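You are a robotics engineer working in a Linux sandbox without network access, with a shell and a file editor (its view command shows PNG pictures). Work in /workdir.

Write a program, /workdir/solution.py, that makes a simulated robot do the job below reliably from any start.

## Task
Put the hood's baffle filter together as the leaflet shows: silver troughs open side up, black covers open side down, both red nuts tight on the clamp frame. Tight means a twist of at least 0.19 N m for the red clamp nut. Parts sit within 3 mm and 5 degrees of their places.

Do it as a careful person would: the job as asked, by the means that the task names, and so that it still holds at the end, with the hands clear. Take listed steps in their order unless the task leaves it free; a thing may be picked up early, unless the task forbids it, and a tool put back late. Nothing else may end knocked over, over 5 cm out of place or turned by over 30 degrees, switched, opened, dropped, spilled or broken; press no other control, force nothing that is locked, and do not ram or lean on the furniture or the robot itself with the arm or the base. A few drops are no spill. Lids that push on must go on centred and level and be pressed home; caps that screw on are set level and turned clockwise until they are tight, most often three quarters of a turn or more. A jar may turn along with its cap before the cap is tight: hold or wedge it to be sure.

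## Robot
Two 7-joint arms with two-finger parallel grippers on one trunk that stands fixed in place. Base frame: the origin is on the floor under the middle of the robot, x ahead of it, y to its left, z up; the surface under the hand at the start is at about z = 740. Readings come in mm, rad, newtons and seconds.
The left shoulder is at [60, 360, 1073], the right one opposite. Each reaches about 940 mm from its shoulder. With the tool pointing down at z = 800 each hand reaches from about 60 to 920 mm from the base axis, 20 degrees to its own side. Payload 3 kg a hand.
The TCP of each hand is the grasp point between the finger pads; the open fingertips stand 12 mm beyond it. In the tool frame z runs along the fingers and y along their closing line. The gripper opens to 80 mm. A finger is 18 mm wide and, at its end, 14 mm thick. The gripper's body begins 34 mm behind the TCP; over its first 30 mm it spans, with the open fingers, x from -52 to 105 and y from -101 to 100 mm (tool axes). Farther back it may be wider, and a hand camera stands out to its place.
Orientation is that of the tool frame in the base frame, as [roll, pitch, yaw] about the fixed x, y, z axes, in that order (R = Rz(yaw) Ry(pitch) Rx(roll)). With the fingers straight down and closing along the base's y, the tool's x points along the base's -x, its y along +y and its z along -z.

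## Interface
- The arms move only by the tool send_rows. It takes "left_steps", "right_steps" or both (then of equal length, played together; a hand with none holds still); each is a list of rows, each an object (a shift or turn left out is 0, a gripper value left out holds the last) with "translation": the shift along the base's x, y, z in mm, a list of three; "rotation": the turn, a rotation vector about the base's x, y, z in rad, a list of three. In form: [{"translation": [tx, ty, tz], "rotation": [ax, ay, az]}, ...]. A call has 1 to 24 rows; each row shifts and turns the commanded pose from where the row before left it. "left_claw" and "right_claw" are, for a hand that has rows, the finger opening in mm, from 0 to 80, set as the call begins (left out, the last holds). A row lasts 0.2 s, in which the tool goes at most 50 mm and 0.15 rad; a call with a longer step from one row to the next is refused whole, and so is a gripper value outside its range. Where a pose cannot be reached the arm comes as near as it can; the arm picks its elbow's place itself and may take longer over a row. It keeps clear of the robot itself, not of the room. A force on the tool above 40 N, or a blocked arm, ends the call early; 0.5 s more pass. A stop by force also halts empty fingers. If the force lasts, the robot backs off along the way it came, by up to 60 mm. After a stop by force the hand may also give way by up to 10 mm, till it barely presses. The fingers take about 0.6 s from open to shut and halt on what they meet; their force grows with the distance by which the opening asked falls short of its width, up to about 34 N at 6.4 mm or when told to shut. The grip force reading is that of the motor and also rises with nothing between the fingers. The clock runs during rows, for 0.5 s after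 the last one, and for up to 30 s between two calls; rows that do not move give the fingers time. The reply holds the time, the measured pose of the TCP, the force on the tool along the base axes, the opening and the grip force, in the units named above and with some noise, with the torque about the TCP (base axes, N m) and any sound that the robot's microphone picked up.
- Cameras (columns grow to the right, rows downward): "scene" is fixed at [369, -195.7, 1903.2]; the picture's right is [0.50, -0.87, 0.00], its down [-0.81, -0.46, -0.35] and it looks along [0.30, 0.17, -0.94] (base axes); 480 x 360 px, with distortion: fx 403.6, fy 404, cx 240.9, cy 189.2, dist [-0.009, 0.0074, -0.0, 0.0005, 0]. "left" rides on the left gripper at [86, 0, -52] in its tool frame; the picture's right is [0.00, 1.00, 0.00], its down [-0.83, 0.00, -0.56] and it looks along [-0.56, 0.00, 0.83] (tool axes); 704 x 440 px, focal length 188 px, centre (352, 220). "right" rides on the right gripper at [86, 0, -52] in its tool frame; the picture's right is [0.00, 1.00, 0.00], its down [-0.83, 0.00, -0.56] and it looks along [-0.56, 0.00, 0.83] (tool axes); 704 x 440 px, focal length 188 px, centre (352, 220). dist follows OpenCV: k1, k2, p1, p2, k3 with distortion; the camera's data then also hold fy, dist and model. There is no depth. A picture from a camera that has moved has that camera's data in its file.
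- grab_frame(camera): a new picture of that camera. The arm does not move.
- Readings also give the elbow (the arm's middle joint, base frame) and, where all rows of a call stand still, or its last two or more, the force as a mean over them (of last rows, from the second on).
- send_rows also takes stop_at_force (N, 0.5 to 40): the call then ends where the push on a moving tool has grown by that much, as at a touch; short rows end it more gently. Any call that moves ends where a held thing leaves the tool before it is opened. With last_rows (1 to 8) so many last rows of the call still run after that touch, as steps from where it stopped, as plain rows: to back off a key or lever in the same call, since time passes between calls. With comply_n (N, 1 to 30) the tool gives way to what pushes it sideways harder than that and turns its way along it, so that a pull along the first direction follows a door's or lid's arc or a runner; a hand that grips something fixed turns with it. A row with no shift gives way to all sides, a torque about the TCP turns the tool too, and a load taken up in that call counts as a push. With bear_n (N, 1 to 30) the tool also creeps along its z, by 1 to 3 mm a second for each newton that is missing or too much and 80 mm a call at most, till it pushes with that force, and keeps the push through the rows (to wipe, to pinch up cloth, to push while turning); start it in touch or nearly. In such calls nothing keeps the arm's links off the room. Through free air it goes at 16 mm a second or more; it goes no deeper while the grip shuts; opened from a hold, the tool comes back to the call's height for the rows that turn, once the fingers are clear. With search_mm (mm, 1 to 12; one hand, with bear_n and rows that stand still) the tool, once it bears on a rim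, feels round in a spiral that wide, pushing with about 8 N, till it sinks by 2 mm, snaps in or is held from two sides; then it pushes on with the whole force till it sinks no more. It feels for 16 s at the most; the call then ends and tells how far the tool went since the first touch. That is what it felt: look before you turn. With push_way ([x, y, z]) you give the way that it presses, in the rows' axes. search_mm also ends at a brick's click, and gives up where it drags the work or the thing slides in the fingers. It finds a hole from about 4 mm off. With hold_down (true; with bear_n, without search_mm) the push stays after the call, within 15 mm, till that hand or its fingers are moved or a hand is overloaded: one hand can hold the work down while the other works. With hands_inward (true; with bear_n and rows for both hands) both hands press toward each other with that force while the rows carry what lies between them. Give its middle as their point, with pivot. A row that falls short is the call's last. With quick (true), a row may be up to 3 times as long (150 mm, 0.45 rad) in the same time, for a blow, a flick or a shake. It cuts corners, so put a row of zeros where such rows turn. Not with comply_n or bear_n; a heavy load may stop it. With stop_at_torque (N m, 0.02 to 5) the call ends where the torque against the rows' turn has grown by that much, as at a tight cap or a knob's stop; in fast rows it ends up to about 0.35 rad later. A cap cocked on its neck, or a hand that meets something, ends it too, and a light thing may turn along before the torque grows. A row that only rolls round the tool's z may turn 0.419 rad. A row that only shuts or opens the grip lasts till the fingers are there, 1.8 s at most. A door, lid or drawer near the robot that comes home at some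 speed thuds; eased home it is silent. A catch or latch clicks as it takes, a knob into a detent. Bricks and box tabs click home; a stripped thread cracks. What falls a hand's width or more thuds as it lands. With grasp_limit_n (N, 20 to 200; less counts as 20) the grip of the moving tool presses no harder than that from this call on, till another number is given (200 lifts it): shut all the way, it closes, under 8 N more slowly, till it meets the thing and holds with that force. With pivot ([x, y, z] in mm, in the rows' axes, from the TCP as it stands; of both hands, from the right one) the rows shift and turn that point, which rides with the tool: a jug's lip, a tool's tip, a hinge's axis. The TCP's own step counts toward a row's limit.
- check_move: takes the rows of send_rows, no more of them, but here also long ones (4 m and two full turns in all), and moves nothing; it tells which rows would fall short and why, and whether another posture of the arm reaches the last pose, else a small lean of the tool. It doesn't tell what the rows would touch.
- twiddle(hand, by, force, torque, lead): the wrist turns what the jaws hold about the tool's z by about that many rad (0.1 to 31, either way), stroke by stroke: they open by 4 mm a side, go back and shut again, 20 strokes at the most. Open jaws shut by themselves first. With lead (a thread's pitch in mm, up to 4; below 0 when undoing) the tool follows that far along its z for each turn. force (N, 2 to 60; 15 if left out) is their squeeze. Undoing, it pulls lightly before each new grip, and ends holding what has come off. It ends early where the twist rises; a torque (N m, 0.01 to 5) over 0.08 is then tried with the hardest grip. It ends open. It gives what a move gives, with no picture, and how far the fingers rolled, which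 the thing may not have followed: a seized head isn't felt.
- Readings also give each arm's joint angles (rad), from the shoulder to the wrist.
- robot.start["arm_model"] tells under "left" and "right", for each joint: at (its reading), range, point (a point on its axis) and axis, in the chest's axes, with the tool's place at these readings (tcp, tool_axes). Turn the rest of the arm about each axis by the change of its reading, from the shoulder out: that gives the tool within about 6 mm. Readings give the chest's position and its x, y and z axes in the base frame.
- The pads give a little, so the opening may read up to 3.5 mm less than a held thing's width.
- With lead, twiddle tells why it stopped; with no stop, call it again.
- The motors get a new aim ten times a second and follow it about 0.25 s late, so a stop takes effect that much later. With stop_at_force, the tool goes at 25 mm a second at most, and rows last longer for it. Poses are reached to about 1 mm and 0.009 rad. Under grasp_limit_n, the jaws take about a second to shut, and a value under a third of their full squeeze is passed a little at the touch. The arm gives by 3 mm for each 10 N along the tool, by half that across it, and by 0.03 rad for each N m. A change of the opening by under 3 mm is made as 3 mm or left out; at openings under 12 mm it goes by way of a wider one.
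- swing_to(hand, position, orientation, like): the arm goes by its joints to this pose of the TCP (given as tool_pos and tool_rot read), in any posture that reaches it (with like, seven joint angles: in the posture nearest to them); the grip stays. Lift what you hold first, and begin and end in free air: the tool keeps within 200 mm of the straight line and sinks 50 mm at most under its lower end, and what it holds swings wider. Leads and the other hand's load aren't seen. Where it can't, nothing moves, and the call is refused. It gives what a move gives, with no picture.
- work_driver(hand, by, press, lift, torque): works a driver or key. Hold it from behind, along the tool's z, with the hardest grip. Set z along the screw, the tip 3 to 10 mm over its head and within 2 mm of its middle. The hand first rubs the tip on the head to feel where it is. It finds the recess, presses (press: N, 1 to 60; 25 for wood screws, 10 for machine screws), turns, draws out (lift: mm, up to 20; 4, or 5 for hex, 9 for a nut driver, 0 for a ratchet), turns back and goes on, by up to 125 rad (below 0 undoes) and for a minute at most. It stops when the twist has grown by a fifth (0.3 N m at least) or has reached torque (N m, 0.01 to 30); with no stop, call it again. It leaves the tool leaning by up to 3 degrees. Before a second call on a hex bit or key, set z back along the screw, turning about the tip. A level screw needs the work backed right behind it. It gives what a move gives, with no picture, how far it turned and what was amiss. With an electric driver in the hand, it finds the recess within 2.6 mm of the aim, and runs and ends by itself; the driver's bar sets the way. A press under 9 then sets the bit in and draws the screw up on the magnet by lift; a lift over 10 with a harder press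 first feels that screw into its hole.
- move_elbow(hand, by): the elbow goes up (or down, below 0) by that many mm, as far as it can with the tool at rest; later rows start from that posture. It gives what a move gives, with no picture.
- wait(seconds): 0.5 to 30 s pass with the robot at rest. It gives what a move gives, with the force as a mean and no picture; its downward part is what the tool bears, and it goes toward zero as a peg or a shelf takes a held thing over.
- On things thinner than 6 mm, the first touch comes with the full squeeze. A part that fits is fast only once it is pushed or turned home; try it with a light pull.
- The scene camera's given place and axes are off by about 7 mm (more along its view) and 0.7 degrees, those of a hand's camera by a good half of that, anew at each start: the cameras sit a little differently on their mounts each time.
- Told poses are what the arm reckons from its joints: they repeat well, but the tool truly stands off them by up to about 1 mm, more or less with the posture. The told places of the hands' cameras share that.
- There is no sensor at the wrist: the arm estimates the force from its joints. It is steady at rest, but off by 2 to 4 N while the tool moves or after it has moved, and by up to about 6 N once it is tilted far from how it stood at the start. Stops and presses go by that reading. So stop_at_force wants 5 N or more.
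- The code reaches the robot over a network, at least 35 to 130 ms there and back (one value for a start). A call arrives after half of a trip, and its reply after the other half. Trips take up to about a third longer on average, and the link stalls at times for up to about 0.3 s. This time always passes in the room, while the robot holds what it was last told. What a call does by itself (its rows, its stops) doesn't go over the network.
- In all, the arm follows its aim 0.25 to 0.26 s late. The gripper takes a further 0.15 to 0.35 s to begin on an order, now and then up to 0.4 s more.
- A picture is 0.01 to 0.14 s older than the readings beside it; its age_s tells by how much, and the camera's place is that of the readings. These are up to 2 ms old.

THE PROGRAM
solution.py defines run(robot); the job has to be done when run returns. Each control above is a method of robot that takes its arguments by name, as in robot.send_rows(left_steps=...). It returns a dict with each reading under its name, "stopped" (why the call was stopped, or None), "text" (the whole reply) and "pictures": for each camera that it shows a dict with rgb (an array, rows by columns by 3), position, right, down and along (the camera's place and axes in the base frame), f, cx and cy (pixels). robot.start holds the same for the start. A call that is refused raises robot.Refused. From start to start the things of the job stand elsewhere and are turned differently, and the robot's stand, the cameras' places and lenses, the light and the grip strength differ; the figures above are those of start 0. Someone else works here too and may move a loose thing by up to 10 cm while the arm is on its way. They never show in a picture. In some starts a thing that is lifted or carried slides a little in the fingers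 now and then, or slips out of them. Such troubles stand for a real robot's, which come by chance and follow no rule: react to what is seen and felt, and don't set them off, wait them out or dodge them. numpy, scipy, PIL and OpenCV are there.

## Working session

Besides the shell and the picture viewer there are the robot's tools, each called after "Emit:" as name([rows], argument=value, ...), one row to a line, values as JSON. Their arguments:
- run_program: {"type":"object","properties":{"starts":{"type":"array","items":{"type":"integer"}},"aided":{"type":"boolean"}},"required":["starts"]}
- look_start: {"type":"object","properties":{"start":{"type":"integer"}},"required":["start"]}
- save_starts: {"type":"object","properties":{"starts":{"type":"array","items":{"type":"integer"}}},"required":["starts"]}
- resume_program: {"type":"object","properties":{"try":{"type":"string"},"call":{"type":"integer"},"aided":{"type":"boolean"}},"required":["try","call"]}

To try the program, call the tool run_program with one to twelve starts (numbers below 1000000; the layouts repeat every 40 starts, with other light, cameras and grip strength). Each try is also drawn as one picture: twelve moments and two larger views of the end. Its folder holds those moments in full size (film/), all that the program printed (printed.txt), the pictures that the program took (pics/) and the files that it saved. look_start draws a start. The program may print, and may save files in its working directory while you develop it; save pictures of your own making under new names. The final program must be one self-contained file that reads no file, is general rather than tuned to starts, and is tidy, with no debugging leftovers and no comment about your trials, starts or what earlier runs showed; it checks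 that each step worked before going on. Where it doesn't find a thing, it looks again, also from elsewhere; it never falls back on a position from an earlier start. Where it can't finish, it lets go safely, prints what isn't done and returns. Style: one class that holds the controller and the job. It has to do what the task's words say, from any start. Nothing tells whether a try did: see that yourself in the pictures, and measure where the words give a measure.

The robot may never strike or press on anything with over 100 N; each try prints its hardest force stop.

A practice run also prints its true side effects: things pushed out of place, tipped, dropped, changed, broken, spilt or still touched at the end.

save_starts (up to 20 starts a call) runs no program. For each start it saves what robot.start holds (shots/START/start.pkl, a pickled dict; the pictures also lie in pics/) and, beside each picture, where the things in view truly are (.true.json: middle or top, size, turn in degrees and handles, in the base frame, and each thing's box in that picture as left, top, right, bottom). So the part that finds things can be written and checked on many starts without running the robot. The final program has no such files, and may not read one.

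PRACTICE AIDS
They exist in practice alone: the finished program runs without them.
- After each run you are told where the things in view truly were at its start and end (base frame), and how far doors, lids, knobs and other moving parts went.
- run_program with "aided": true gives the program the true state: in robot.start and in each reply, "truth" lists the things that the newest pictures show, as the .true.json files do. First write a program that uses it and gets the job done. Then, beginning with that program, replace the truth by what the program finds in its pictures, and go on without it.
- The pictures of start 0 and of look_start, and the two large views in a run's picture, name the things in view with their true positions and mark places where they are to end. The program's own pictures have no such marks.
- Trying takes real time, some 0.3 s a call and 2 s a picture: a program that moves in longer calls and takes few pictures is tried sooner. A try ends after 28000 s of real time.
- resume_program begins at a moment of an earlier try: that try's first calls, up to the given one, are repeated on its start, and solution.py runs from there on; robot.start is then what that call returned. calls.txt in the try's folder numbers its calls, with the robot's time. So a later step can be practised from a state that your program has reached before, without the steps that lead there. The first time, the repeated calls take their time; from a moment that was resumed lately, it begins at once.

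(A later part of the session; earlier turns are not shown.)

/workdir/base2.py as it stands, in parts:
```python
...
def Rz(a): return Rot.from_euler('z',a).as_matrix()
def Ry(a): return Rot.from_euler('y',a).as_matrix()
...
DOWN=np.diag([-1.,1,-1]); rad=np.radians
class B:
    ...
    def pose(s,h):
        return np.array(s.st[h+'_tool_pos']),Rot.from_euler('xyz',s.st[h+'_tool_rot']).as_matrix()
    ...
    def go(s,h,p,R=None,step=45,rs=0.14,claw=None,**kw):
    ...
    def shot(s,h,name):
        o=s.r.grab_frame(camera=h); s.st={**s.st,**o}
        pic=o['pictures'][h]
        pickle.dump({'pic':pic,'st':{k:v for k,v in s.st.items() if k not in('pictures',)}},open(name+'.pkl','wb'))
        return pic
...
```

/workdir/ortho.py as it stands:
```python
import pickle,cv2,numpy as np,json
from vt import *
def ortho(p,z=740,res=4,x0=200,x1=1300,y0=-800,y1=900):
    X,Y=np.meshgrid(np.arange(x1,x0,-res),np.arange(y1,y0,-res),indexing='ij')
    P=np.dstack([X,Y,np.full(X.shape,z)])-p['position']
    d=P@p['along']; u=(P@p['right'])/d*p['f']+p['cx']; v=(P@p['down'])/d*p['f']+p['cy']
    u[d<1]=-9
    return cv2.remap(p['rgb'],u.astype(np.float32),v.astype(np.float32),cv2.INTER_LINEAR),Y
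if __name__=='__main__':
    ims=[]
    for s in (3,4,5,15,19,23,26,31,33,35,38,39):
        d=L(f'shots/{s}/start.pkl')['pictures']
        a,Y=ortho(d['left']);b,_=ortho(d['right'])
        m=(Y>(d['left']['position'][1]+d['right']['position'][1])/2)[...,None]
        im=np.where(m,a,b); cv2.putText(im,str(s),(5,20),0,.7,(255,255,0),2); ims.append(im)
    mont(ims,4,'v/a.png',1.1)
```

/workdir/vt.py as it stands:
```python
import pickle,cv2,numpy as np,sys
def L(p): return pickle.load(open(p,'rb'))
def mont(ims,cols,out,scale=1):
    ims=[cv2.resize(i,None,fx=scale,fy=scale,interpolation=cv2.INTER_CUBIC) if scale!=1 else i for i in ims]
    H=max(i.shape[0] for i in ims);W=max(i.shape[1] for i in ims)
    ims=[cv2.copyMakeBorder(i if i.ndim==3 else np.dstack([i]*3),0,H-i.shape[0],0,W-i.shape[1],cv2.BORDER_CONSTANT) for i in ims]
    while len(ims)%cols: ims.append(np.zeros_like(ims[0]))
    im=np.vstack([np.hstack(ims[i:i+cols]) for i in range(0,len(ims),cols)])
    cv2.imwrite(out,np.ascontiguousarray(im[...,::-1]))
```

View /workdir/v/a.png

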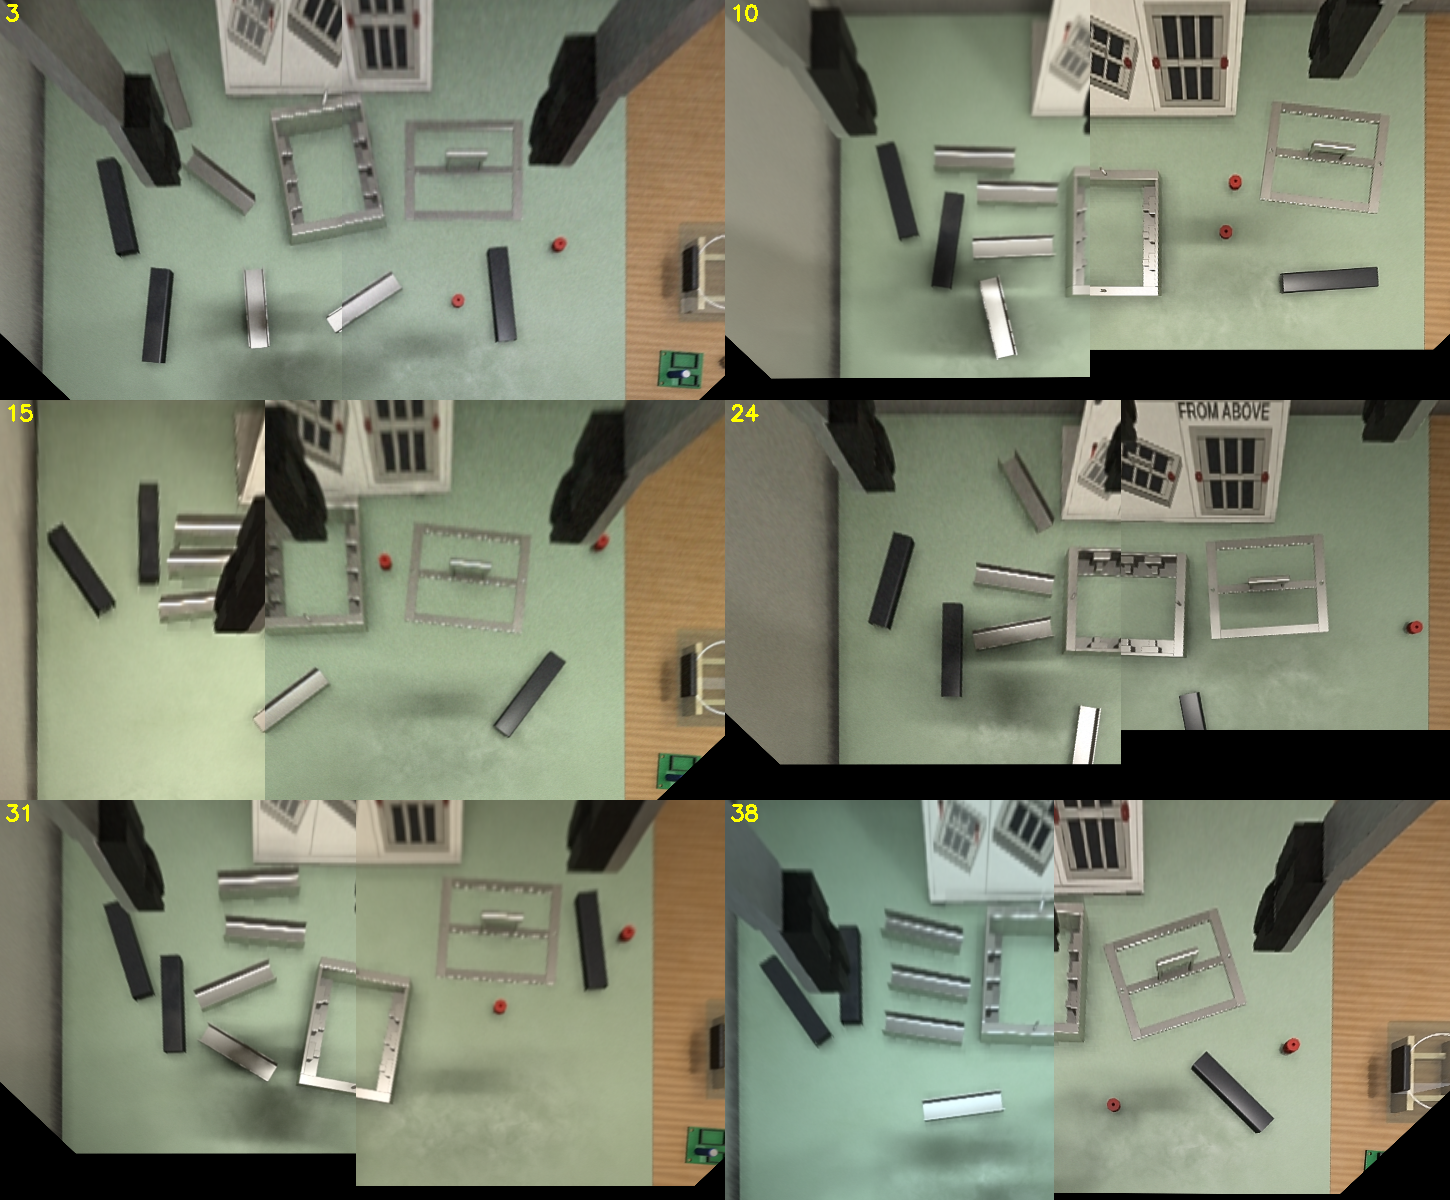

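```bash
cd /workdir; cat > seg.py <<'EOF'
from ortho import *
def feats(p):
    im=cv2.GaussianBlur(p['rgb'].astype(np.float32),(0,0),.8)
    l=np.log(im+8)
    g=l[...,1]-.5*(l[...,0]+l[...,2]); y=l[...,0]-l[...,2]; v=l.mean(2)
    return np.dstack([g,y,v])
if __name__=='__main__':
    ims=[]
    for s in (3,15,24,38):
        d=L(f'shots/{s}/start.pkl')['pictures']
        for h in('left','right'):
            p=d[h]; f=feats(p); q={**p,'rgb':f}
            o,_=ortho(q,740,10,400,850,-400,550); k=(o[...,2]>0); m=np.median(o[k],0); print(s,h,m.round(3))
            o,_=ortho(q,747,2,300,1100,-650,800)
            ims.append(np.clip(128+(o[...,0]-m[0])*600,0,255).astype(np.uint8))
    mont(ims,2,'v/a.png',.8)
EOF
python3 seg.py
```

```text
3 left [0.11  0.028 5.063]
3 right [0.101 0.015 5.025]
15 left [0.13  0.152 5.206]
15 right [0.146 0.091 5.058]
24 left [0.125 0.099 4.923]
24 right [0.125 0.098 4.862]
38 left [ 0.149 -0.085  5.156]
38 right [0.105 0.071 5.105]
```

View /workdir/v/a.png

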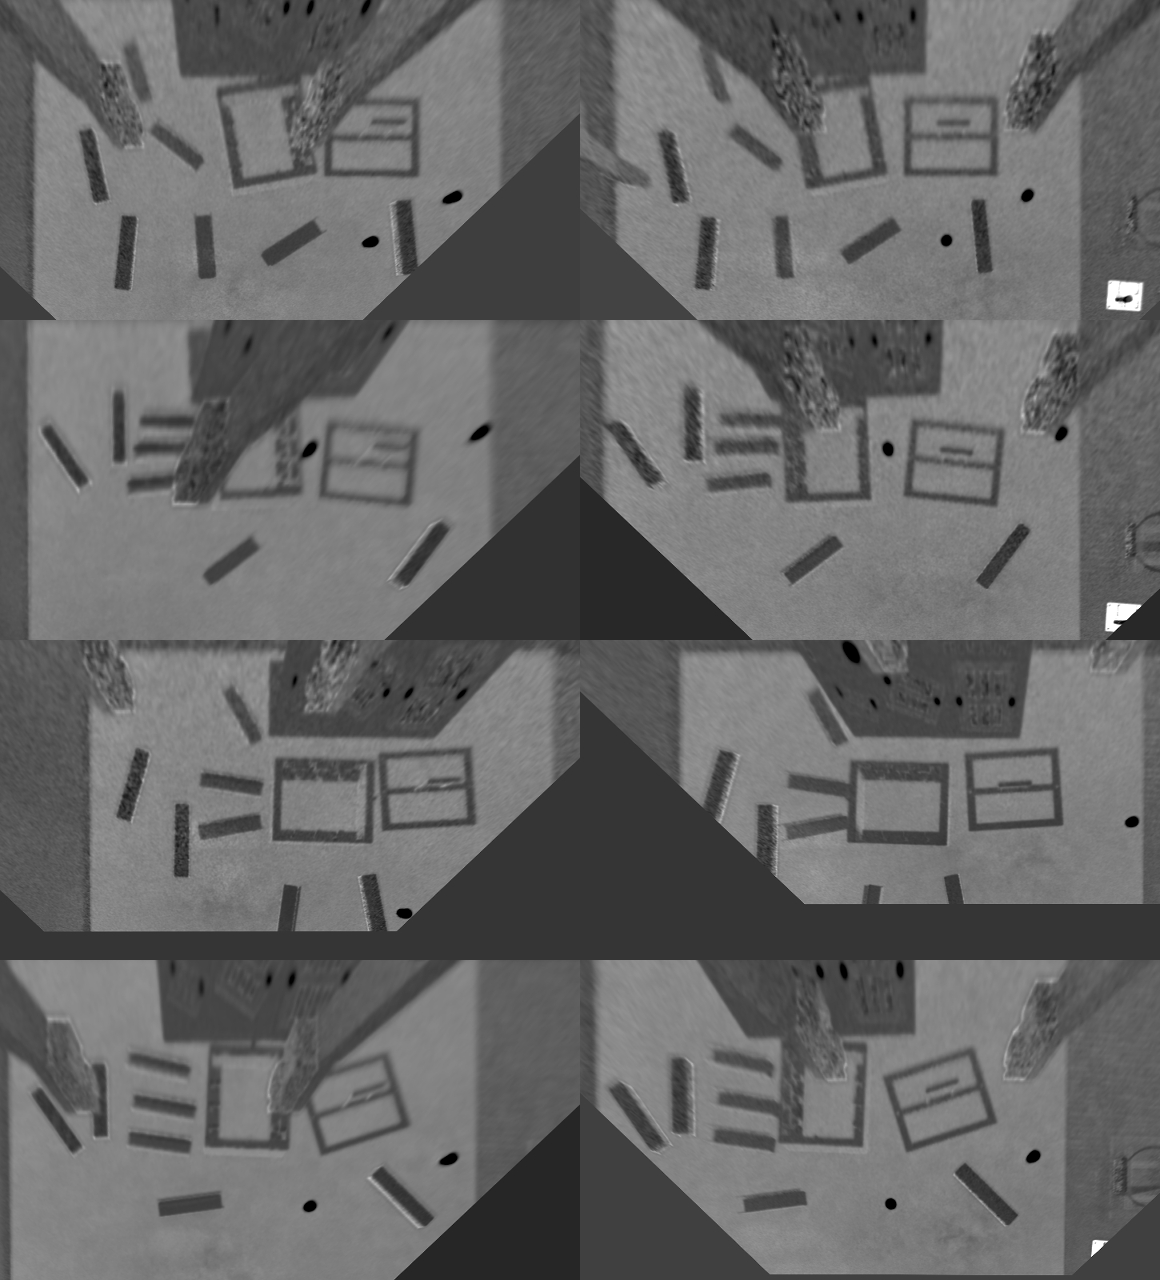

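```bash
cd /workdir; cat > tr.py <<'EOF'
import json
def truth(s):
    th={}
    for c in ['scene','right','left']:
        for t in json.load(open(f'shots/{s%40}/pics/000_{c}.true.json'))['things']:
            th[(t['name'],tuple(t['centre']))]=t
    return list(th.values())
EOF
python3 - <<'EOF'
from seg import *
from tr import truth
for s in range(40):
    d=L(f'shots/{s}/start.pkl')['pictures']
    out=[]
    for h in('left','right'):
        p=d[h]; f=feats(p); q={**p,'rgb':f}
        o,_=ortho(q,740,10,400,850,-400,550); k=(o[...,2]>0); m=np.median(o[k],0)
        o,Y=ortho(q,740,2,300,1300,-900,1000); g=(o[...,0]>m[0]-.05)&(o[...,2]>3.8)
        rows=g[(1300-700)//2:(1300-480)//2]
        prof=rows.mean(0)>.4; ys=Y[0][prof]
        out.append((ys.max() if h=='left' else ys[ys>-700].min()))
        xs=np.arange(1300,300,-2)[g[:,(1000-600)//2:(1000+450)//2].mean(1)>.15]; out.append(xs.max())
    T=truth(s); best=None
    for t in T:
        if t['name'] in('black cover','silver trough'):
            a=np.radians(t['yaw']); ext=100*abs(np.sin(a))+32*abs(np.cos(a)); c=out[0]-t['centre'][1]-ext
            if best is None or c<best[0]: best=(round(c),t['centre'][:2],t['yaw'])
    lf=[t['centre'][:2] for t in T if 'leaflet' in t['name']]
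    print(s,'wall y',out[0],'back',out[1],out[3],'mat right',out[2],'clear',best,lf,np.round(d['left']['position']),np.round(d['right']['position']))
EOF
```

```text
0 wall y 634 back 1076 1102 mat right -560 clear (12, [777.0, 518.0], 78.0) [] [ 475.  324. 1105.] [ 510. -239. 1063.]
1 wall y 632 back 1078 1080 mat right -562 clear (-27, [724.0, 554.0], 110.0) [] [ 496.  324. 1036.] [ 513. -166. 1128.]
2 wall y 678 back 1134 1148 mat right -522 clear (-51, [717.0, 624.0], 68.0) [] [ 471.  347. 1071.] [ 449.  -87. 1079.]
3 wall y 726 back 1136 1146 mat right -618 clear (49, [687.0, 573.0], -78.0) [] [ 365.  277. 1037.] [ 322.  -44. 1117.]
4 wall y 690 back 1196 1194 mat right -676 clear (-16, [803.0, 602.0], -116.0) [] [ 475.  279. 1087.] [ 456.  -98. 1081.]
5 wall y 536 back 1150 1118 mat right -668 clear (-10, [762.0, 445.0], -92.0) [] [ 433.  237. 1075.] [ 424. -214. 1071.]
6 wall y 586 back 1102 1082 mat right -612 clear (95, [888.0, 456.0], -178.0) [] [ 439.  279. 1039.] [ 559. -257. 1101.]
7 wall y 586 back 1094 1096 mat right -608 clear (33, [537.0, 450.0], -98.0) [] [ 418.  216. 1090.] [ 447. -198. 1098.]
8 wall y 688 back 1092 1080 mat right -510 clear (9, [704.0, 575.0], 80.0) [] [ 342.  349. 1135.] [ 321.  -48. 1102.]
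9 wall y 594 back 1100 1086 mat right -612 clear (32, [495.0, 457.0], 70.0) [[964.0, -16.0]] [ 406.  239. 1080.] [ 514. -180. 1053.]
10 wall y 578 back 1092 1090 mat right -608 clear (10, [718.0, 463.0], 105.0) [] [ 433.  310. 1064.] [ 500. -169. 1101.]
11 wall y 586 back 1086 1106 mat right -612 clear (5, [701.0, 478.0], -96.0) [] [ 451.  268. 1056.] [ 472. -210. 1109.]
12 wall y 582 back 1078 1300 mat right -602 clear (16, [667.0, 490.0], 29.0) [] [ 374.  276. 1036.] [ 457. -232. 1066.]
13 wall y 628 back 1128 1140 mat right -572 clear (18, [811.0, 505.0], 74.0) [] [ 364.  302. 1089.] [ 487. -111. 1074.]
14 wall y 586 back 1140 1138 mat right -608 clear (19, [744.0, 466.0], -88.0) [] [ 470.  204. 1061.] [ 464. -162. 1076.]
15 wall y 732 back 1136 1140 mat right -698 clear (-11, [762.0, 642.0], -56.0) [] [ 147.  614. 1141.] [ 394.  -72. 1094.]
16 wall y 738 back 1144 1140 mat right -460 clear (-18, [748.0, 652.0], -66.0) [] [ 462.  357. 1075.] [ 481. -164. 1099.]
17 wall y 580 back 1078 1300 mat right -614 clear (27, [691.0, 448.0], 107.0) [] [ 487.  354. 1135.] [ 435. -192. 1057.]
18 wall y 738 back 1152 1140 mat right -460 clear (51, [783.0, 585.0], 87.0) [] [ 469.  403. 1110.] [ 547. -155. 1076.]
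19 wall y 630 back 1092 1120 mat right -562 clear (91, [561.0, 452.0], -142.0) [] [ 375.  268. 1135.] [ 445. -151. 1142.]
20 wall y 628 back 1146 1138 mat right -562 clear (9, [738.0, 530.0], 40.0) [] [ 515.  322. 1050.] [ 424. -116. 1123.]
21 wall y 682 back 1152 1146 mat right -676 clear (-10, [663.0, 587.0], -103.0) [] [ 397.  364. 1126.] [ 527. -102. 1120.]
22 wall y 736 back 1164 1140 mat right -620 clear (-17, [748.0, 652.0], -92.0) [] [ 426.  402. 1129.] [ 451. -136. 1137.]
23 wall y 526 back 1140 1158 mat right -676 clear (12, [706.0, 412.0], -122.0) [[1006.0, -82.0]] [ 420.  243. 1121.] [ 550. -284. 1044.]
24 wall y 582 back 1090 1084 mat right -614 clear (6, [735.0, 471.0], 74.0) [[957.0, -85.0]] [ 468.  251. 1096.] [ 544. -233. 1122.]
25 wall y 572 back 1076 1082 mat right -622 clear (-5, [689.0, 489.0], -39.0) [[948.0, -19.0]] [ 434.  250. 1042.] [ 556. -143. 1054.]
26 wall y 736 back 1072 1088 mat right -452 clear (106, [548.0, 569.0], -18.0) [[953.0, 140.0]] [ 336.  324. 1062.] [ 527.  -16. 1083.]
27 wall y 680 back 1088 1096 mat right -516 clear (45, [769.0, 530.0], 103.0) [] [ 387.  284. 1072.] [ 454.  -87. 1065.]
28 wall y 626 back 1074 1076 mat right -586 clear (122, [508.0, 469.0], 2.0) [] [ 382.  324. 1100.] [ 320.  -63. 1134.]
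29 wall y 694 back 1100 1078 mat right -502 clear (30, [676.0, 572.0], -44.0) [] [ 406.  278. 1082.] [ 558. -219. 1118.]
30 wall y 726 back 1100 1082 mat right -460 clear (-54, [632.0, 676.0], -101.0) [] [ 437.  359. 1040.] [ 393.  -71. 1054.]
31 wall y 688 back 1206 1206 mat right -514 clear (42, [789.0, 541.0], -72.0) [] [ 474.  282. 1039.] [ 435. -104. 1130.]
32 wall y 630 back 1092 1098 mat right -564 clear (-1, [745.0, 531.0], 125.0) [] [ 480.  295. 1035.] [ 472. -194. 1098.]
33 wall y 582 back 1078 1084 mat right -610 clear (44, [622.0, 434.0], -100.0) [] [ 456.  175. 1040.] [ 463. -248. 1129.]
34 wall y 578 back 1082 1078 mat right -618 clear (-7, [656.0, 488.0], 130.0) [[953.0, -48.0]] [ 494.  331. 1094.] [ 528. -235. 1067.]
35 wall y 736 back 1084 1070 mat right -458 clear (-22, [569.0, 655.0], -82.0) [] [ 294.  360. 1117.] [ 465.  -14. 1057.]
36 wall y 642 back 1140 1132 mat right -564 clear (36, [711.0, 501.0], -104.0) [] [ 470.  260. 1050.] [ 481. -228. 1083.]
37 wall y 576 back 1090 1086 mat right -608 clear (7, [714.0, 476.0], 45.0) [] [ 397.  278. 1042.] [ 405. -163. 1054.]
38 wall y 786 back 1144 1162 mat right -592 clear (30, [701.0, 656.0], -55.0) [] [ 315.  337. 1091.] [ 397.  -50. 1047.]
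39 wall y 680 back 1124 1136 mat right -510 clear (50, [796.0, 588.0], 6.0) [] [ 457.  365. 1089.] [ 397.  -43. 1054.]
```

```bash
cd /workdir; cat base2.py > solution.py; cat >> solution.py <<'EOF'
def run(robot):
    b=B(robot); h='right'; Z=np.array([0,0,1.]); O=np.zeros(3)
    def err(p,R):
        p1,R1=b.pose(h); return p1-p,Rot.from_matrix(R1@R.T).as_rotvec()
    def show(tag,p,R):
        e,r=err(p,R); print(tag,e.round(1),(r*1000).round())
    rng=np.random.default_rng(0)
    for k,(x,y,yaw) in enumerate([(680,0,0),(620,-100,-1.3),(700,40,1.2),(560,-200,.5)]):
        R=Rz(yaw)@DOWN; p=np.array([x,y,850.])
        b.go(h,p,R)
        for i in range(3):
            p=p-2*Z; b.rows(h,[(-2*Z,O)]); show(' plain',p,R)
        for i in range(4):
            e,r=err(p,R); p=p-2*Z; b.rows(h,[(-2*Z-e,-r)]); show(' fb',p,R)
        p=p-8*Z; b.rows(h,[(-2*Z,O)]*4); show(' slow8',p,R)
        for i in range(2):
            e,r=err(p,R); b.rows(h,[(-e,-r)]); show(' fb0',p,R)
        b.aim[h]=b.aim[h]
    # press and drag the cover across its length
    a=rad(149.8-180); d=np.array([np.cos(a),np.sin(a),0]); c=np.array([437.9,-273,754.])
    R=Rz(a)@Ry(-rad(15))@DOWN; print(R[:,2])
    tip=c+Z*8; b.go(h,tip-12*R[:,2]+60*Z,R,claw=60); b.go(h,tip-12*R[:,2]); b.shot(h,'d0'); b.truth('black cover')
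    b.rows(h,[(O,O)]*6,bear_n=6,push_way=[0,0,-1]); print(b.st[h+'_tool_pos'],b.st[h+'_contact_force'])
    b.rows(h,[(-d*8,O)]*6,bear_n=6,push_way=[0,0,-1]); print(b.st[h+'_tool_pos'],b.st[h+'_contact_force'])
    b.aim[h]=b.pose(h); b.go(h,b.pose(h)[0]+60*Z); b.shot(h,'d1'); b.truth('black cover')
EOF
```

```text
(no output)
```

Emit:
run_program(starts=[0], aided=true)

```text
start 0: the program ran to its end; ended at 58 s after 51 calls; force stops 0; side effects: none; picture: runs/016_start0/film.png
truly, at the start (base frame, mm): filter frame middle [686.0, 39.0, 760.0], turned 84.0 degrees; silver trough middle [508.0, 270.0, 747.0], turned 36.0 degrees; silver trough middle [485.0, 55.0, 747.0], turned 36.0 degrees; silver trough middle [660.0, 270.0, 747.0], turned 22.0 degrees; silver trough middle [790.0, 275.0, 747.0], turned 1.0 degrees; black cover middle [753.0, 438.0, 747.0], turned -87.0 degrees; black cover middle [777.0, 518.0, 747.0], turned 78.0 degrees; black cover middle [438.0, -274.0, 747.0], turned 150.0 degrees; clamp frame middle [734.0, -244.0, 756.0], turned -90.0 degrees; red clamp nut middle [541.0, -271.0, 747.0], turned -146.0 degrees; red clamp nut middle [715.0, -474.0, 747.0], turned 133.0 degrees
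truly, at the end (base frame, mm): filter frame middle [686.0, 39.0, 760.0], turned 84.0 degrees; silver trough middle [508.0, 270.0, 747.0], turned 36.0 degrees; silver trough middle [485.0, 55.0, 747.0], turned 36.0 degrees; silver trough middle [660.0, 270.0, 747.0], turned 22.0 degrees; silver trough middle [790.0, 275.0, 747.0], turned 1.0 degrees; black cover middle [753.0, 438.0, 747.0], turned -87.0 degrees; black cover middle [777.0, 518.0, 747.0], turned 78.0 degrees; black cover middle [405.0, -256.0, 747.0], turned 145.0 degrees; clamp frame middle [734.0, -244.0, 756.0], turned -90.0 degrees; red clamp nut middle [541.0, -271.0, 747.0], turned -146.0 degrees; red clamp nut middle [715.0, -474.0, 747.0], turned 133.0 degrees; green power board middle [309.0, -671.0, 753.0], turned -94.0 degrees
right go [680.   0. 850.] err [ 0.2 -0.2 -0.1] [1. 2. 2.] F [-1.0, 0.3, 1.1] 80.0 0.1 t 2.4
 plain [ 0.1 -0.4  0.2] [1. 0. 1.]
 plain [ 0.3 -0.4  0. ] [1. 0. 1.]
 plain [ 0.3 -0.3  0.3] [1. 0. 1.]
 fb [ 0.3 -0.4  0.1] [1. 0. 1.]
 fb [-0.3  0.4  0. ] [1. 0. 1.]
 fb [-0.4  0.3 -0.3] [1. 2. 1.]
 fb [ 0.5 -0.3  0.5] [1. 0. 1.]
 slow8 [ 0.4 -0.3  0.5] [1. 0. 1.]
 fb0 [ 0.1  0.7 -0.7] [1. 0. 1.]
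 fb0 [ 0.5 -0.4  0.4] [1. 0. 1.]
right go [ 620. -100.  850.] err [ 0.6 -0.1  0.1] [ 4. -3.  1.] F [0.3, 2.1, 0.6] 80.0 0.1 t 14.4
 plain [ 0.3 -0.2 -0.3] [ 3. -3.  3.]
 plain [ 0.5  0.  -0.3] [ 3. -3.  3.]
 plain [ 0.5 -0.2  0. ] [ 3. -3.  3.]
 fb [ 0.7  0.  -0.1] [-1.  5. -6.]
 fb [-1.1  0.2 -0.4] [ 3. -3.  3.]
 fb [0.7 0.6 0.4] [-7. -0.  3.]
 fb [-0.1 -1.2 -0.3] [ 2.  4. -8.]
 slow8 [-0.1 -0.8 -0.5] [ 2.  4. -8.]
 fb0 [-0.5 -0.1  0.7] [3. 3. 3.]
 fb0 [ 0.1  0.5 -0.4] [-1. -9.  1.]
right go [700.  40. 850.] err [ 0.1  0.9 -0.6] [-7.  1. -4.] F [-1.1, -0.3, 0.5] 80.0 0.0 t 28.1
 plain [ 0.7  0.2 -0.4] [-7.  1. -2.]
 plain [ 0.4  0.7 -0.4] [-7.  1. -2.]
 plain [ 0.4  0.5 -0.3] [-7.  1. -2.]
 fb [0.7 0.6 0.2] [ 6. -4. -2.]
 fb [-1.  -0.1 -0.7] [0. 6. 6.]
 fb [ 0.1 -1.1  0.4] [ 5. -1. -2.]
 fb [0.7 0.9 0.6] [-3. -7. -2.]
 slow8 [0.4 0.8 0.1] [-3. -7. -2.]
 fb0 [ 0.3 -0.9  0.2] [0. 6. 6.]
 fb0 [-0.6  0.7  0.2] [-7.  1. -2.]
right go [ 560. -200.  850.] err [-0.1  1.  -0.3] [-1.  1.  1.] F [1.8, 1.7, -0.3] 80.0 0.0 t 39.5
 plain [0.8 1.1 0.2] [-1.  1. -0.]
 plain [0.7 0.8 0. ] [-1.  1. -0.]
 plain [ 0.6  0.7 -0.2] [-1.  1. -0.]
 fb [-0.5  0.1 -0.1] [-1.  1. -0.]
 fb [ 0.2 -0.7 -0.2] [-1.  1. -0.]
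 fb [0.3 1.  0.7] [ 4. -6. -0.]
 fb [ 0.3 -0.1 -0.2] [-0.  2. -1.]
 slow8 [ 0.3 -0.3 -0.8] [-0.  2. -1.]
 fb0 [-0.3  0.4  0.4] [-0.  2. -1.]
 fb0 [ 0.2 -0.5  0.4] [-0.  2. -1.]
[ 0.22369078 -0.13019114 -0.96592583]
right go [ 435.2 -271.4  833.6] err [0.4 1.2 0.8] [-2. -3.  1.] F [0.6, 0.4, 1.0] 60.0 0.0 t 51.2
right go [ 435.2 -271.4  773.6] err [-0.   1.2  0.1] [3. 2. 1.] F [-0.1, 1.0, 0.5] 60.0 0.1 t 52.5
   T [('cover', [753.0, 438.0, 747.0], -87.0, 0), ('cover', [777.0, 518.0, 747.0], 78.0, 0), ('cover', [438.0, -274.0, 747.0], 150.0, 0)]
[434.9, -270.2, 767.8] [-0.9, 0.8, 6.3]
[394.3, -246.5, 768.0] [2.3, -0.7, 3.4]
right go [ 394.3 -246.5  828. ] err [-0.4 -0.1 -1.9] [ 2.  1. -1.] F [-1.4, 0.9, -0.9] 60.0 0.1 t 57.6
   T [('cover', [753.0, 438.0, 747.0], -87.0, 0), ('cover', [777.0, 518.0, 747.0], 78.0, 0), ('cover', [405.0, -256.0, 747.0], 145.0, 0)]
```

```bash
cd /workdir; cat runs/016_start0/printed.txt | cut -c1-200
```

```text
right go [680.   0. 850.] err [ 0.2 -0.2 -0.1] [1. 2. 2.] F [-1.0, 0.3, 1.1] 80.0 0.1 t 2.4
 plain [ 0.1 -0.4  0.2] [1. 0. 1.]
 plain [ 0.3 -0.4  0. ] [1. 0. 1.]
 plain [ 0.3 -0.3  0.3] [1. 0. 1.]
 fb [ 0.3 -0.4  0.1] [1. 0. 1.]
 fb [-0.3  0.4  0. ] [1. 0. 1.]
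 fb [-0.4  0.3 -0.3] [1. 2. 1.]
 fb [ 0.5 -0.3  0.5] [1. 0. 1.]
 slow8 [ 0.4 -0.3  0.5] [1. 0. 1.]
 fb0 [ 0.1  0.7 -0.7] [1. 0. 1.]
 fb0 [ 0.5 -0.4  0.4] [1. 0. 1.]
right go [ 620. -100.  850.] err [ 0.6 -0.1  0.1] [ 4. -3.  1.] F [0.3, 2.1, 0.6] 80.0 0.1 t 14.4
 plain [ 0.3 -0.2 -0.3] [ 3. -3.  3.]
 plain [ 0.5  0.  -0.3] [ 3. -3.  3.]
 plain [ 0.5 -0.2  0. ] [ 3. -3.  3.]
 fb [ 0.7  0.  -0.1] [-1.  5. -6.]
 fb [-1.1  0.2 -0.4] [ 3. -3.  3.]
 fb [0.7 0.6 0.4] [-7. -0.  3.]
 fb [-0.1 -1.2 -0.3] [ 2.  4. -8.]
 slow8 [-0.1 -0.8 -0.5] [ 2.  4. -8.]
 fb0 [-0.5 -0.1  0.7] [3. 3. 3.]
 fb0 [ 0.1  0.5 -0.4] [-1. -9.  1.]
right go [700.  40. 850.] err [ 0.1  0.9 -0.6] [-7.  1. -4.] F [-1.1, -0.3, 0.5] 80.0 0.0 t 28.1
 plain [ 0.7  0.2 -0.4] [-7.  1. -2.]
 plain [ 0.4  0.7 -0.4] [-7.  1. -2.]
 plain [ 0.4  0.5 -0.3] [-7.  1. -2.]
 fb [0.7 0.6 0.2] [ 6. -4. -2.]
 fb [-1.  -0.1 -0.7] [0. 6. 6.]
 fb [ 0.1 -1.1  0.4] [ 5. -1. -2.]
 fb [0.7 0.9 0.6] [-3. -7. -2.]
 slow8 [0.4 0.8 0.1] [-3. -7. -2.]
 fb0 [ 0.3 -0.9  0.2] [0. 6. 6.]
 fb0 [-0.6  0.7  0.2] [-7.  1. -2.]
right go [ 560. -200.  850.] err [-0.1  1.  -0.3] [-1.  1.  1.] F [1.8, 1.7, -0.3] 80.0 0.0 t 39.5
 plain [0.8 1.1 0.2] [-1.  1. -0.]
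 plain [0.7 0.8 0. ] [-1.  1. -0.]
 plain [ 0.6  0.7 -0.2] [-1.  1. -0.]
 fb [-0.5  0.1 -0.1] [-1.  1. -0.]
 fb [ 0.2 -0.7 -0.2] [-1.  1. -0.]
 fb [0.3 1.  0.7] [ 4. -6. -0.]
 fb [ 0.3 -0.1 -0.2] [-0.  2. -1.]
 slow8 [ 0.3 -0.3 -0.8] [-0.  2. -1.]
 fb0 [-0.3  0.4  0.4] [-0.  2. -1.]
 fb0 [ 0.2 -0.5  0.4] [-0.  2. -1.]
[ 0.22369078 -0.13019114 -0.96592583]
right go [ 435.2 -271.4  833.6] err [0.4 1.2 0.8] [-2. -3.  1.] F [0.6, 0.4, 1.0] 60.0 0.0 t 51.2
right go [ 435.2 -271.4  773.6] err [-0.   1.2  0.1] [3. 2. 1.] F [-0.1, 1.0, 0.5] 60.0 0.1 t 52.5
   T [('cover', [753.0, 438.0, 747.0], -87.0, 0), ('cover', [777.0, 518.0, 747.0], 78.0, 0), ('cover', [438.0, -274.0, 747.0], 150.0, 0)]
[434.9, -270.2, 767.8] [-0.9, 0.8, 6.3]
[394.3, -246.5, 768.0] [2.3, -0.7, 3.4]
right go [ 394.3 -246.5  828. ] err [-0.4 -0.1 -1.9] [ 2.  1. -1.] F [-1.4, 0.9, -0.9] 60.0 0.1 t 57.6
   T [('cover', [753.0, 438.0, 747.0], -87.0, 0), ('cover', [777.0, 518.0, 747.0], 78.0, 0), ('cover', [405.0, -256.0, 747.0], 145.0, 0)]
```

```bash
cd /workdir; cat base2.py > solution.py; cat >> solution.py <<'EOF'
def run(robot):
    b=B(robot); h='right'; Z=np.array([0,0,1.]); O=np.zeros(3); X=np.array([1.,0,0])
    R=Rz(.7)@DOWN; p=np.array([650,-50,850.])
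    def show(tag):
        p1,R1=b.pose(h); a,A=b.aim[h]
        print(tag,(a-p).round(1),(Rot.from_matrix(A@R.T).as_rotvec()*1000).round(),'->',(p1-p).round(1),(Rot.from_matrix(R1@R.T).as_rotvec()*1000).round(),b.st[h+'_joint angles'])
    b.go(h,p,R); show('0')
    for d in [.3]*8+[-.3]*8: b.rows(h,[(X*d,O)]); show('x')
    for d in [3]*8+[-3]*8: b.rows(h,[(O,Z*d/1000)]); show('yaw')
    for d in [.3]*5+[-.3]*5: b.rows(h,[(X*d+3*Z,O),(-3*Z,O)]); show('x+z')
    for d in [3]*5+[-3]*5: b.rows(h,[(O,Z*(d+40)/1000),(O,-Z*.04)]); show('yaw+')
    for d in [.3]*5: b.rows(h,[(X*(d+3),O),(-3*X,O)]); show('x+')
EOF
```

```text
(no output)
```

Emit:
run_program(starts=[0], aided=true)

```text
start 0: the program ran to its end; ended at 56 s after 58 calls; force stops 0; side effects: none; picture: runs/017_start0/film.png
truly, at the start (base frame, mm): filter frame middle [686.0, 39.0, 760.0], turned 84.0 degrees; silver trough middle [508.0, 270.0, 747.0], turned 36.0 degrees; silver trough middle [485.0, 55.0, 747.0], turned 36.0 degrees; silver trough middle [660.0, 270.0, 747.0], turned 22.0 degrees; silver trough middle [790.0, 275.0, 747.0], turned 1.0 degrees; black cover middle [753.0, 438.0, 747.0], turned -87.0 degrees; black cover middle [777.0, 518.0, 747.0], turned 78.0 degrees; black cover middle [438.0, -274.0, 747.0], turned 150.0 degrees; clamp frame middle [734.0, -244.0, 756.0], turned -90.0 degrees; red clamp nut middle [541.0, -271.0, 747.0], turned -146.0 degrees; red clamp nut middle [715.0, -474.0, 747.0], turned 133.0 degrees
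truly, at the end (base frame, mm): filter frame middle [686.0, 39.0, 760.0], turned 84.0 degrees; silver trough middle [508.0, 270.0, 747.0], turned 36.0 degrees; silver trough middle [485.0, 55.0, 747.0], turned 36.0 degrees; silver trough middle [660.0, 270.0, 747.0], turned 22.0 degrees; silver trough middle [790.0, 275.0, 747.0], turned 1.0 degrees; black cover middle [753.0, 438.0, 747.0], turned -87.0 degrees; black cover middle [777.0, 518.0, 747.0], turned 78.0 degrees; black cover middle [438.0, -274.0, 747.0], turned 150.0 degrees; clamp frame middle [734.0, -244.0, 756.0], turned -90.0 degrees; red clamp nut middle [541.0, -271.0, 747.0], turned -146.0 degrees; red clamp nut middle [715.0, -474.0, 747.0], turned 133.0 degrees; baffle filter leaflet middle [950.0, 36.0, 873.0], turned -90.0 degrees
, 0.208, 1.737, -0.18, 0.775, -0.108]
x+z [ 1.5 -0.  -0. ] [ 0.  0. -0.] -> [ 1.4 -0.2  0. ] [-1.  2. -0.] [0.297, 0.653, 0.208, 1.733, -0.18, 0.777, -0.108]
x+z [ 1.2 -0.  -0. ] [ 0.  0. -0.] -> [ 1.8 -0.8  1. ] [-1.  2. -0.] [0.295, 0.651, 0.208, 1.735, -0.178, 0.777, -0.11]
x+z [ 0.9 -0.  -0. ] [ 0.  0. -0.] -> [1.2 0.  0.3] [-1.  2. -0.] [0.297, 0.651, 0.208, 1.735, -0.18, 0.777, -0.108]
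x+z [ 0.6 -0.  -0. ] [ 0.  0. -0.] -> [ 0.3 -0.2  0.3] [-1.  2. -0.] [0.297, 0.648, 0.208, 1.74, -0.178, 0.773, -0.108]
x+z [ 0.3 -0.  -0. ] [ 0.  0. -0.] -> [ 0.4 -0.2  0.4] [-0.  3. -0.] [0.297, 0.649, 0.208, 1.738, -0.178, 0.775, -0.108]
x+z [ 0. -0. -0.] [ 0.  0. -0.] -> [ 0.5 -0.2  0.3] [-1.  2. -0.] [0.297, 0.649, 0.208, 1.738, -0.178, 0.775, -0.108]
yaw+ [ 0. -0. -0.] [0. 0. 3.] -> [ 0.4 -0.1  0.6] [-2.  1.  4.] [0.297, 0.648, 0.209, 1.74, -0.18, 0.775, -0.112]
yaw+ [ 0. -0. -0.] [0. 0. 6.] -> [0.5 0.  0.4] [-2.  1.  6.] [0.297, 0.649, 0.209, 1.738, -0.18, 0.773, -0.113]
yaw+ [ 0. -0. -0.] [0. 0. 9.] -> [0.3 0.3 0.3] [-2.  1. 12.] [0.297, 0.649, 0.209, 1.738, -0.182, 0.773, -0.117]
yaw+ [ 0. -0. -0.] [ 0.  0. 12.] -> [0.5 0.1 0.4] [-2.  1. 12.] [0.295, 0.649, 0.209, 1.738, -0.182, 0.773, -0.119]
yaw+ [ 0. -0. -0.] [ 0.  0. 15.] -> [0.5 0.1 0.6] [-2.  1. 14.] [0.295, 0.649, 0.209, 1.738, -0.182, 0.773, -0.12]
yaw+ [ 0. -0. -0.] [ 0.  0. 12.] -> [ 0.1 -0.6  0.3] [-2.  1. 14.] [0.295, 0.648, 0.209, 1.742, -0.182, 0.773, -0.119]
yaw+ [ 0. -0. -0.] [0. 0. 9.] -> [ 0.1 -0.3  0.6] [-1. -1. 11.] [0.297, 0.648, 0.208, 1.742, -0.182, 0.771, -0.115]
yaw+ [ 0. -0. -0.] [0. 0. 6.] -> [ 0.1 -0.4  0.4] [-3.  0.  4.] [0.298, 0.648, 0.206, 1.742, -0.182, 0.771, -0.11]
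yaw+ [ 0. -0. -0.] [0. 0. 3.] -> [-0.1 -0.1  0.5] [-3.  0.  6.] [0.298, 0.648, 0.208, 1.742, -0.182, 0.771, -0.11]
yaw+ [ 0. -0. -0.] [ 0.  0. -0.] -> [ 0.  -0.2  0.6] [-1. -1. -1.] [0.298, 0.646, 0.206, 1.742, -0.18, 0.771, -0.105]
x+ [ 0.3 -0.  -0. ] [ 0.  0. -0.] -> [ 0.5 -0.3  0.6] [-1. -1. -0.] [0.298, 0.648, 0.206, 1.74, -0.18, 0.771, -0.106]
x+ [ 0.6 -0.  -0. ] [ 0.  0. -0.] -> [ 0.6 -0.2  0.7] [-1. -1. -0.] [0.298, 0.648, 0.206, 1.74, -0.18, 0.773, -0.106]
x+ [ 0.9 -0.  -0. ] [ 0.  0. -0.] -> [ 0.9 -0.3  0.7] [-1. -1. -0.] [0.298, 0.649, 0.206, 1.738, -0.18, 0.773, -0.106]
x+ [ 1.2 -0.  -0. ] [ 0.  0. -0.] -> [ 1.1 -0.4  0.5] [-1. -1. -0.] [0.298, 0.649, 0.206, 1.738, -0.18, 0.773, -0.106]
x+ [ 1.5 -0.  -0. ] [ 0.  0. -0.] -> [ 1.3 -0.3  0.4] [-1. -1. -0.] [0.298, 0.649, 0.206, 1.737, -0.18, 0.773, -0.106]
```

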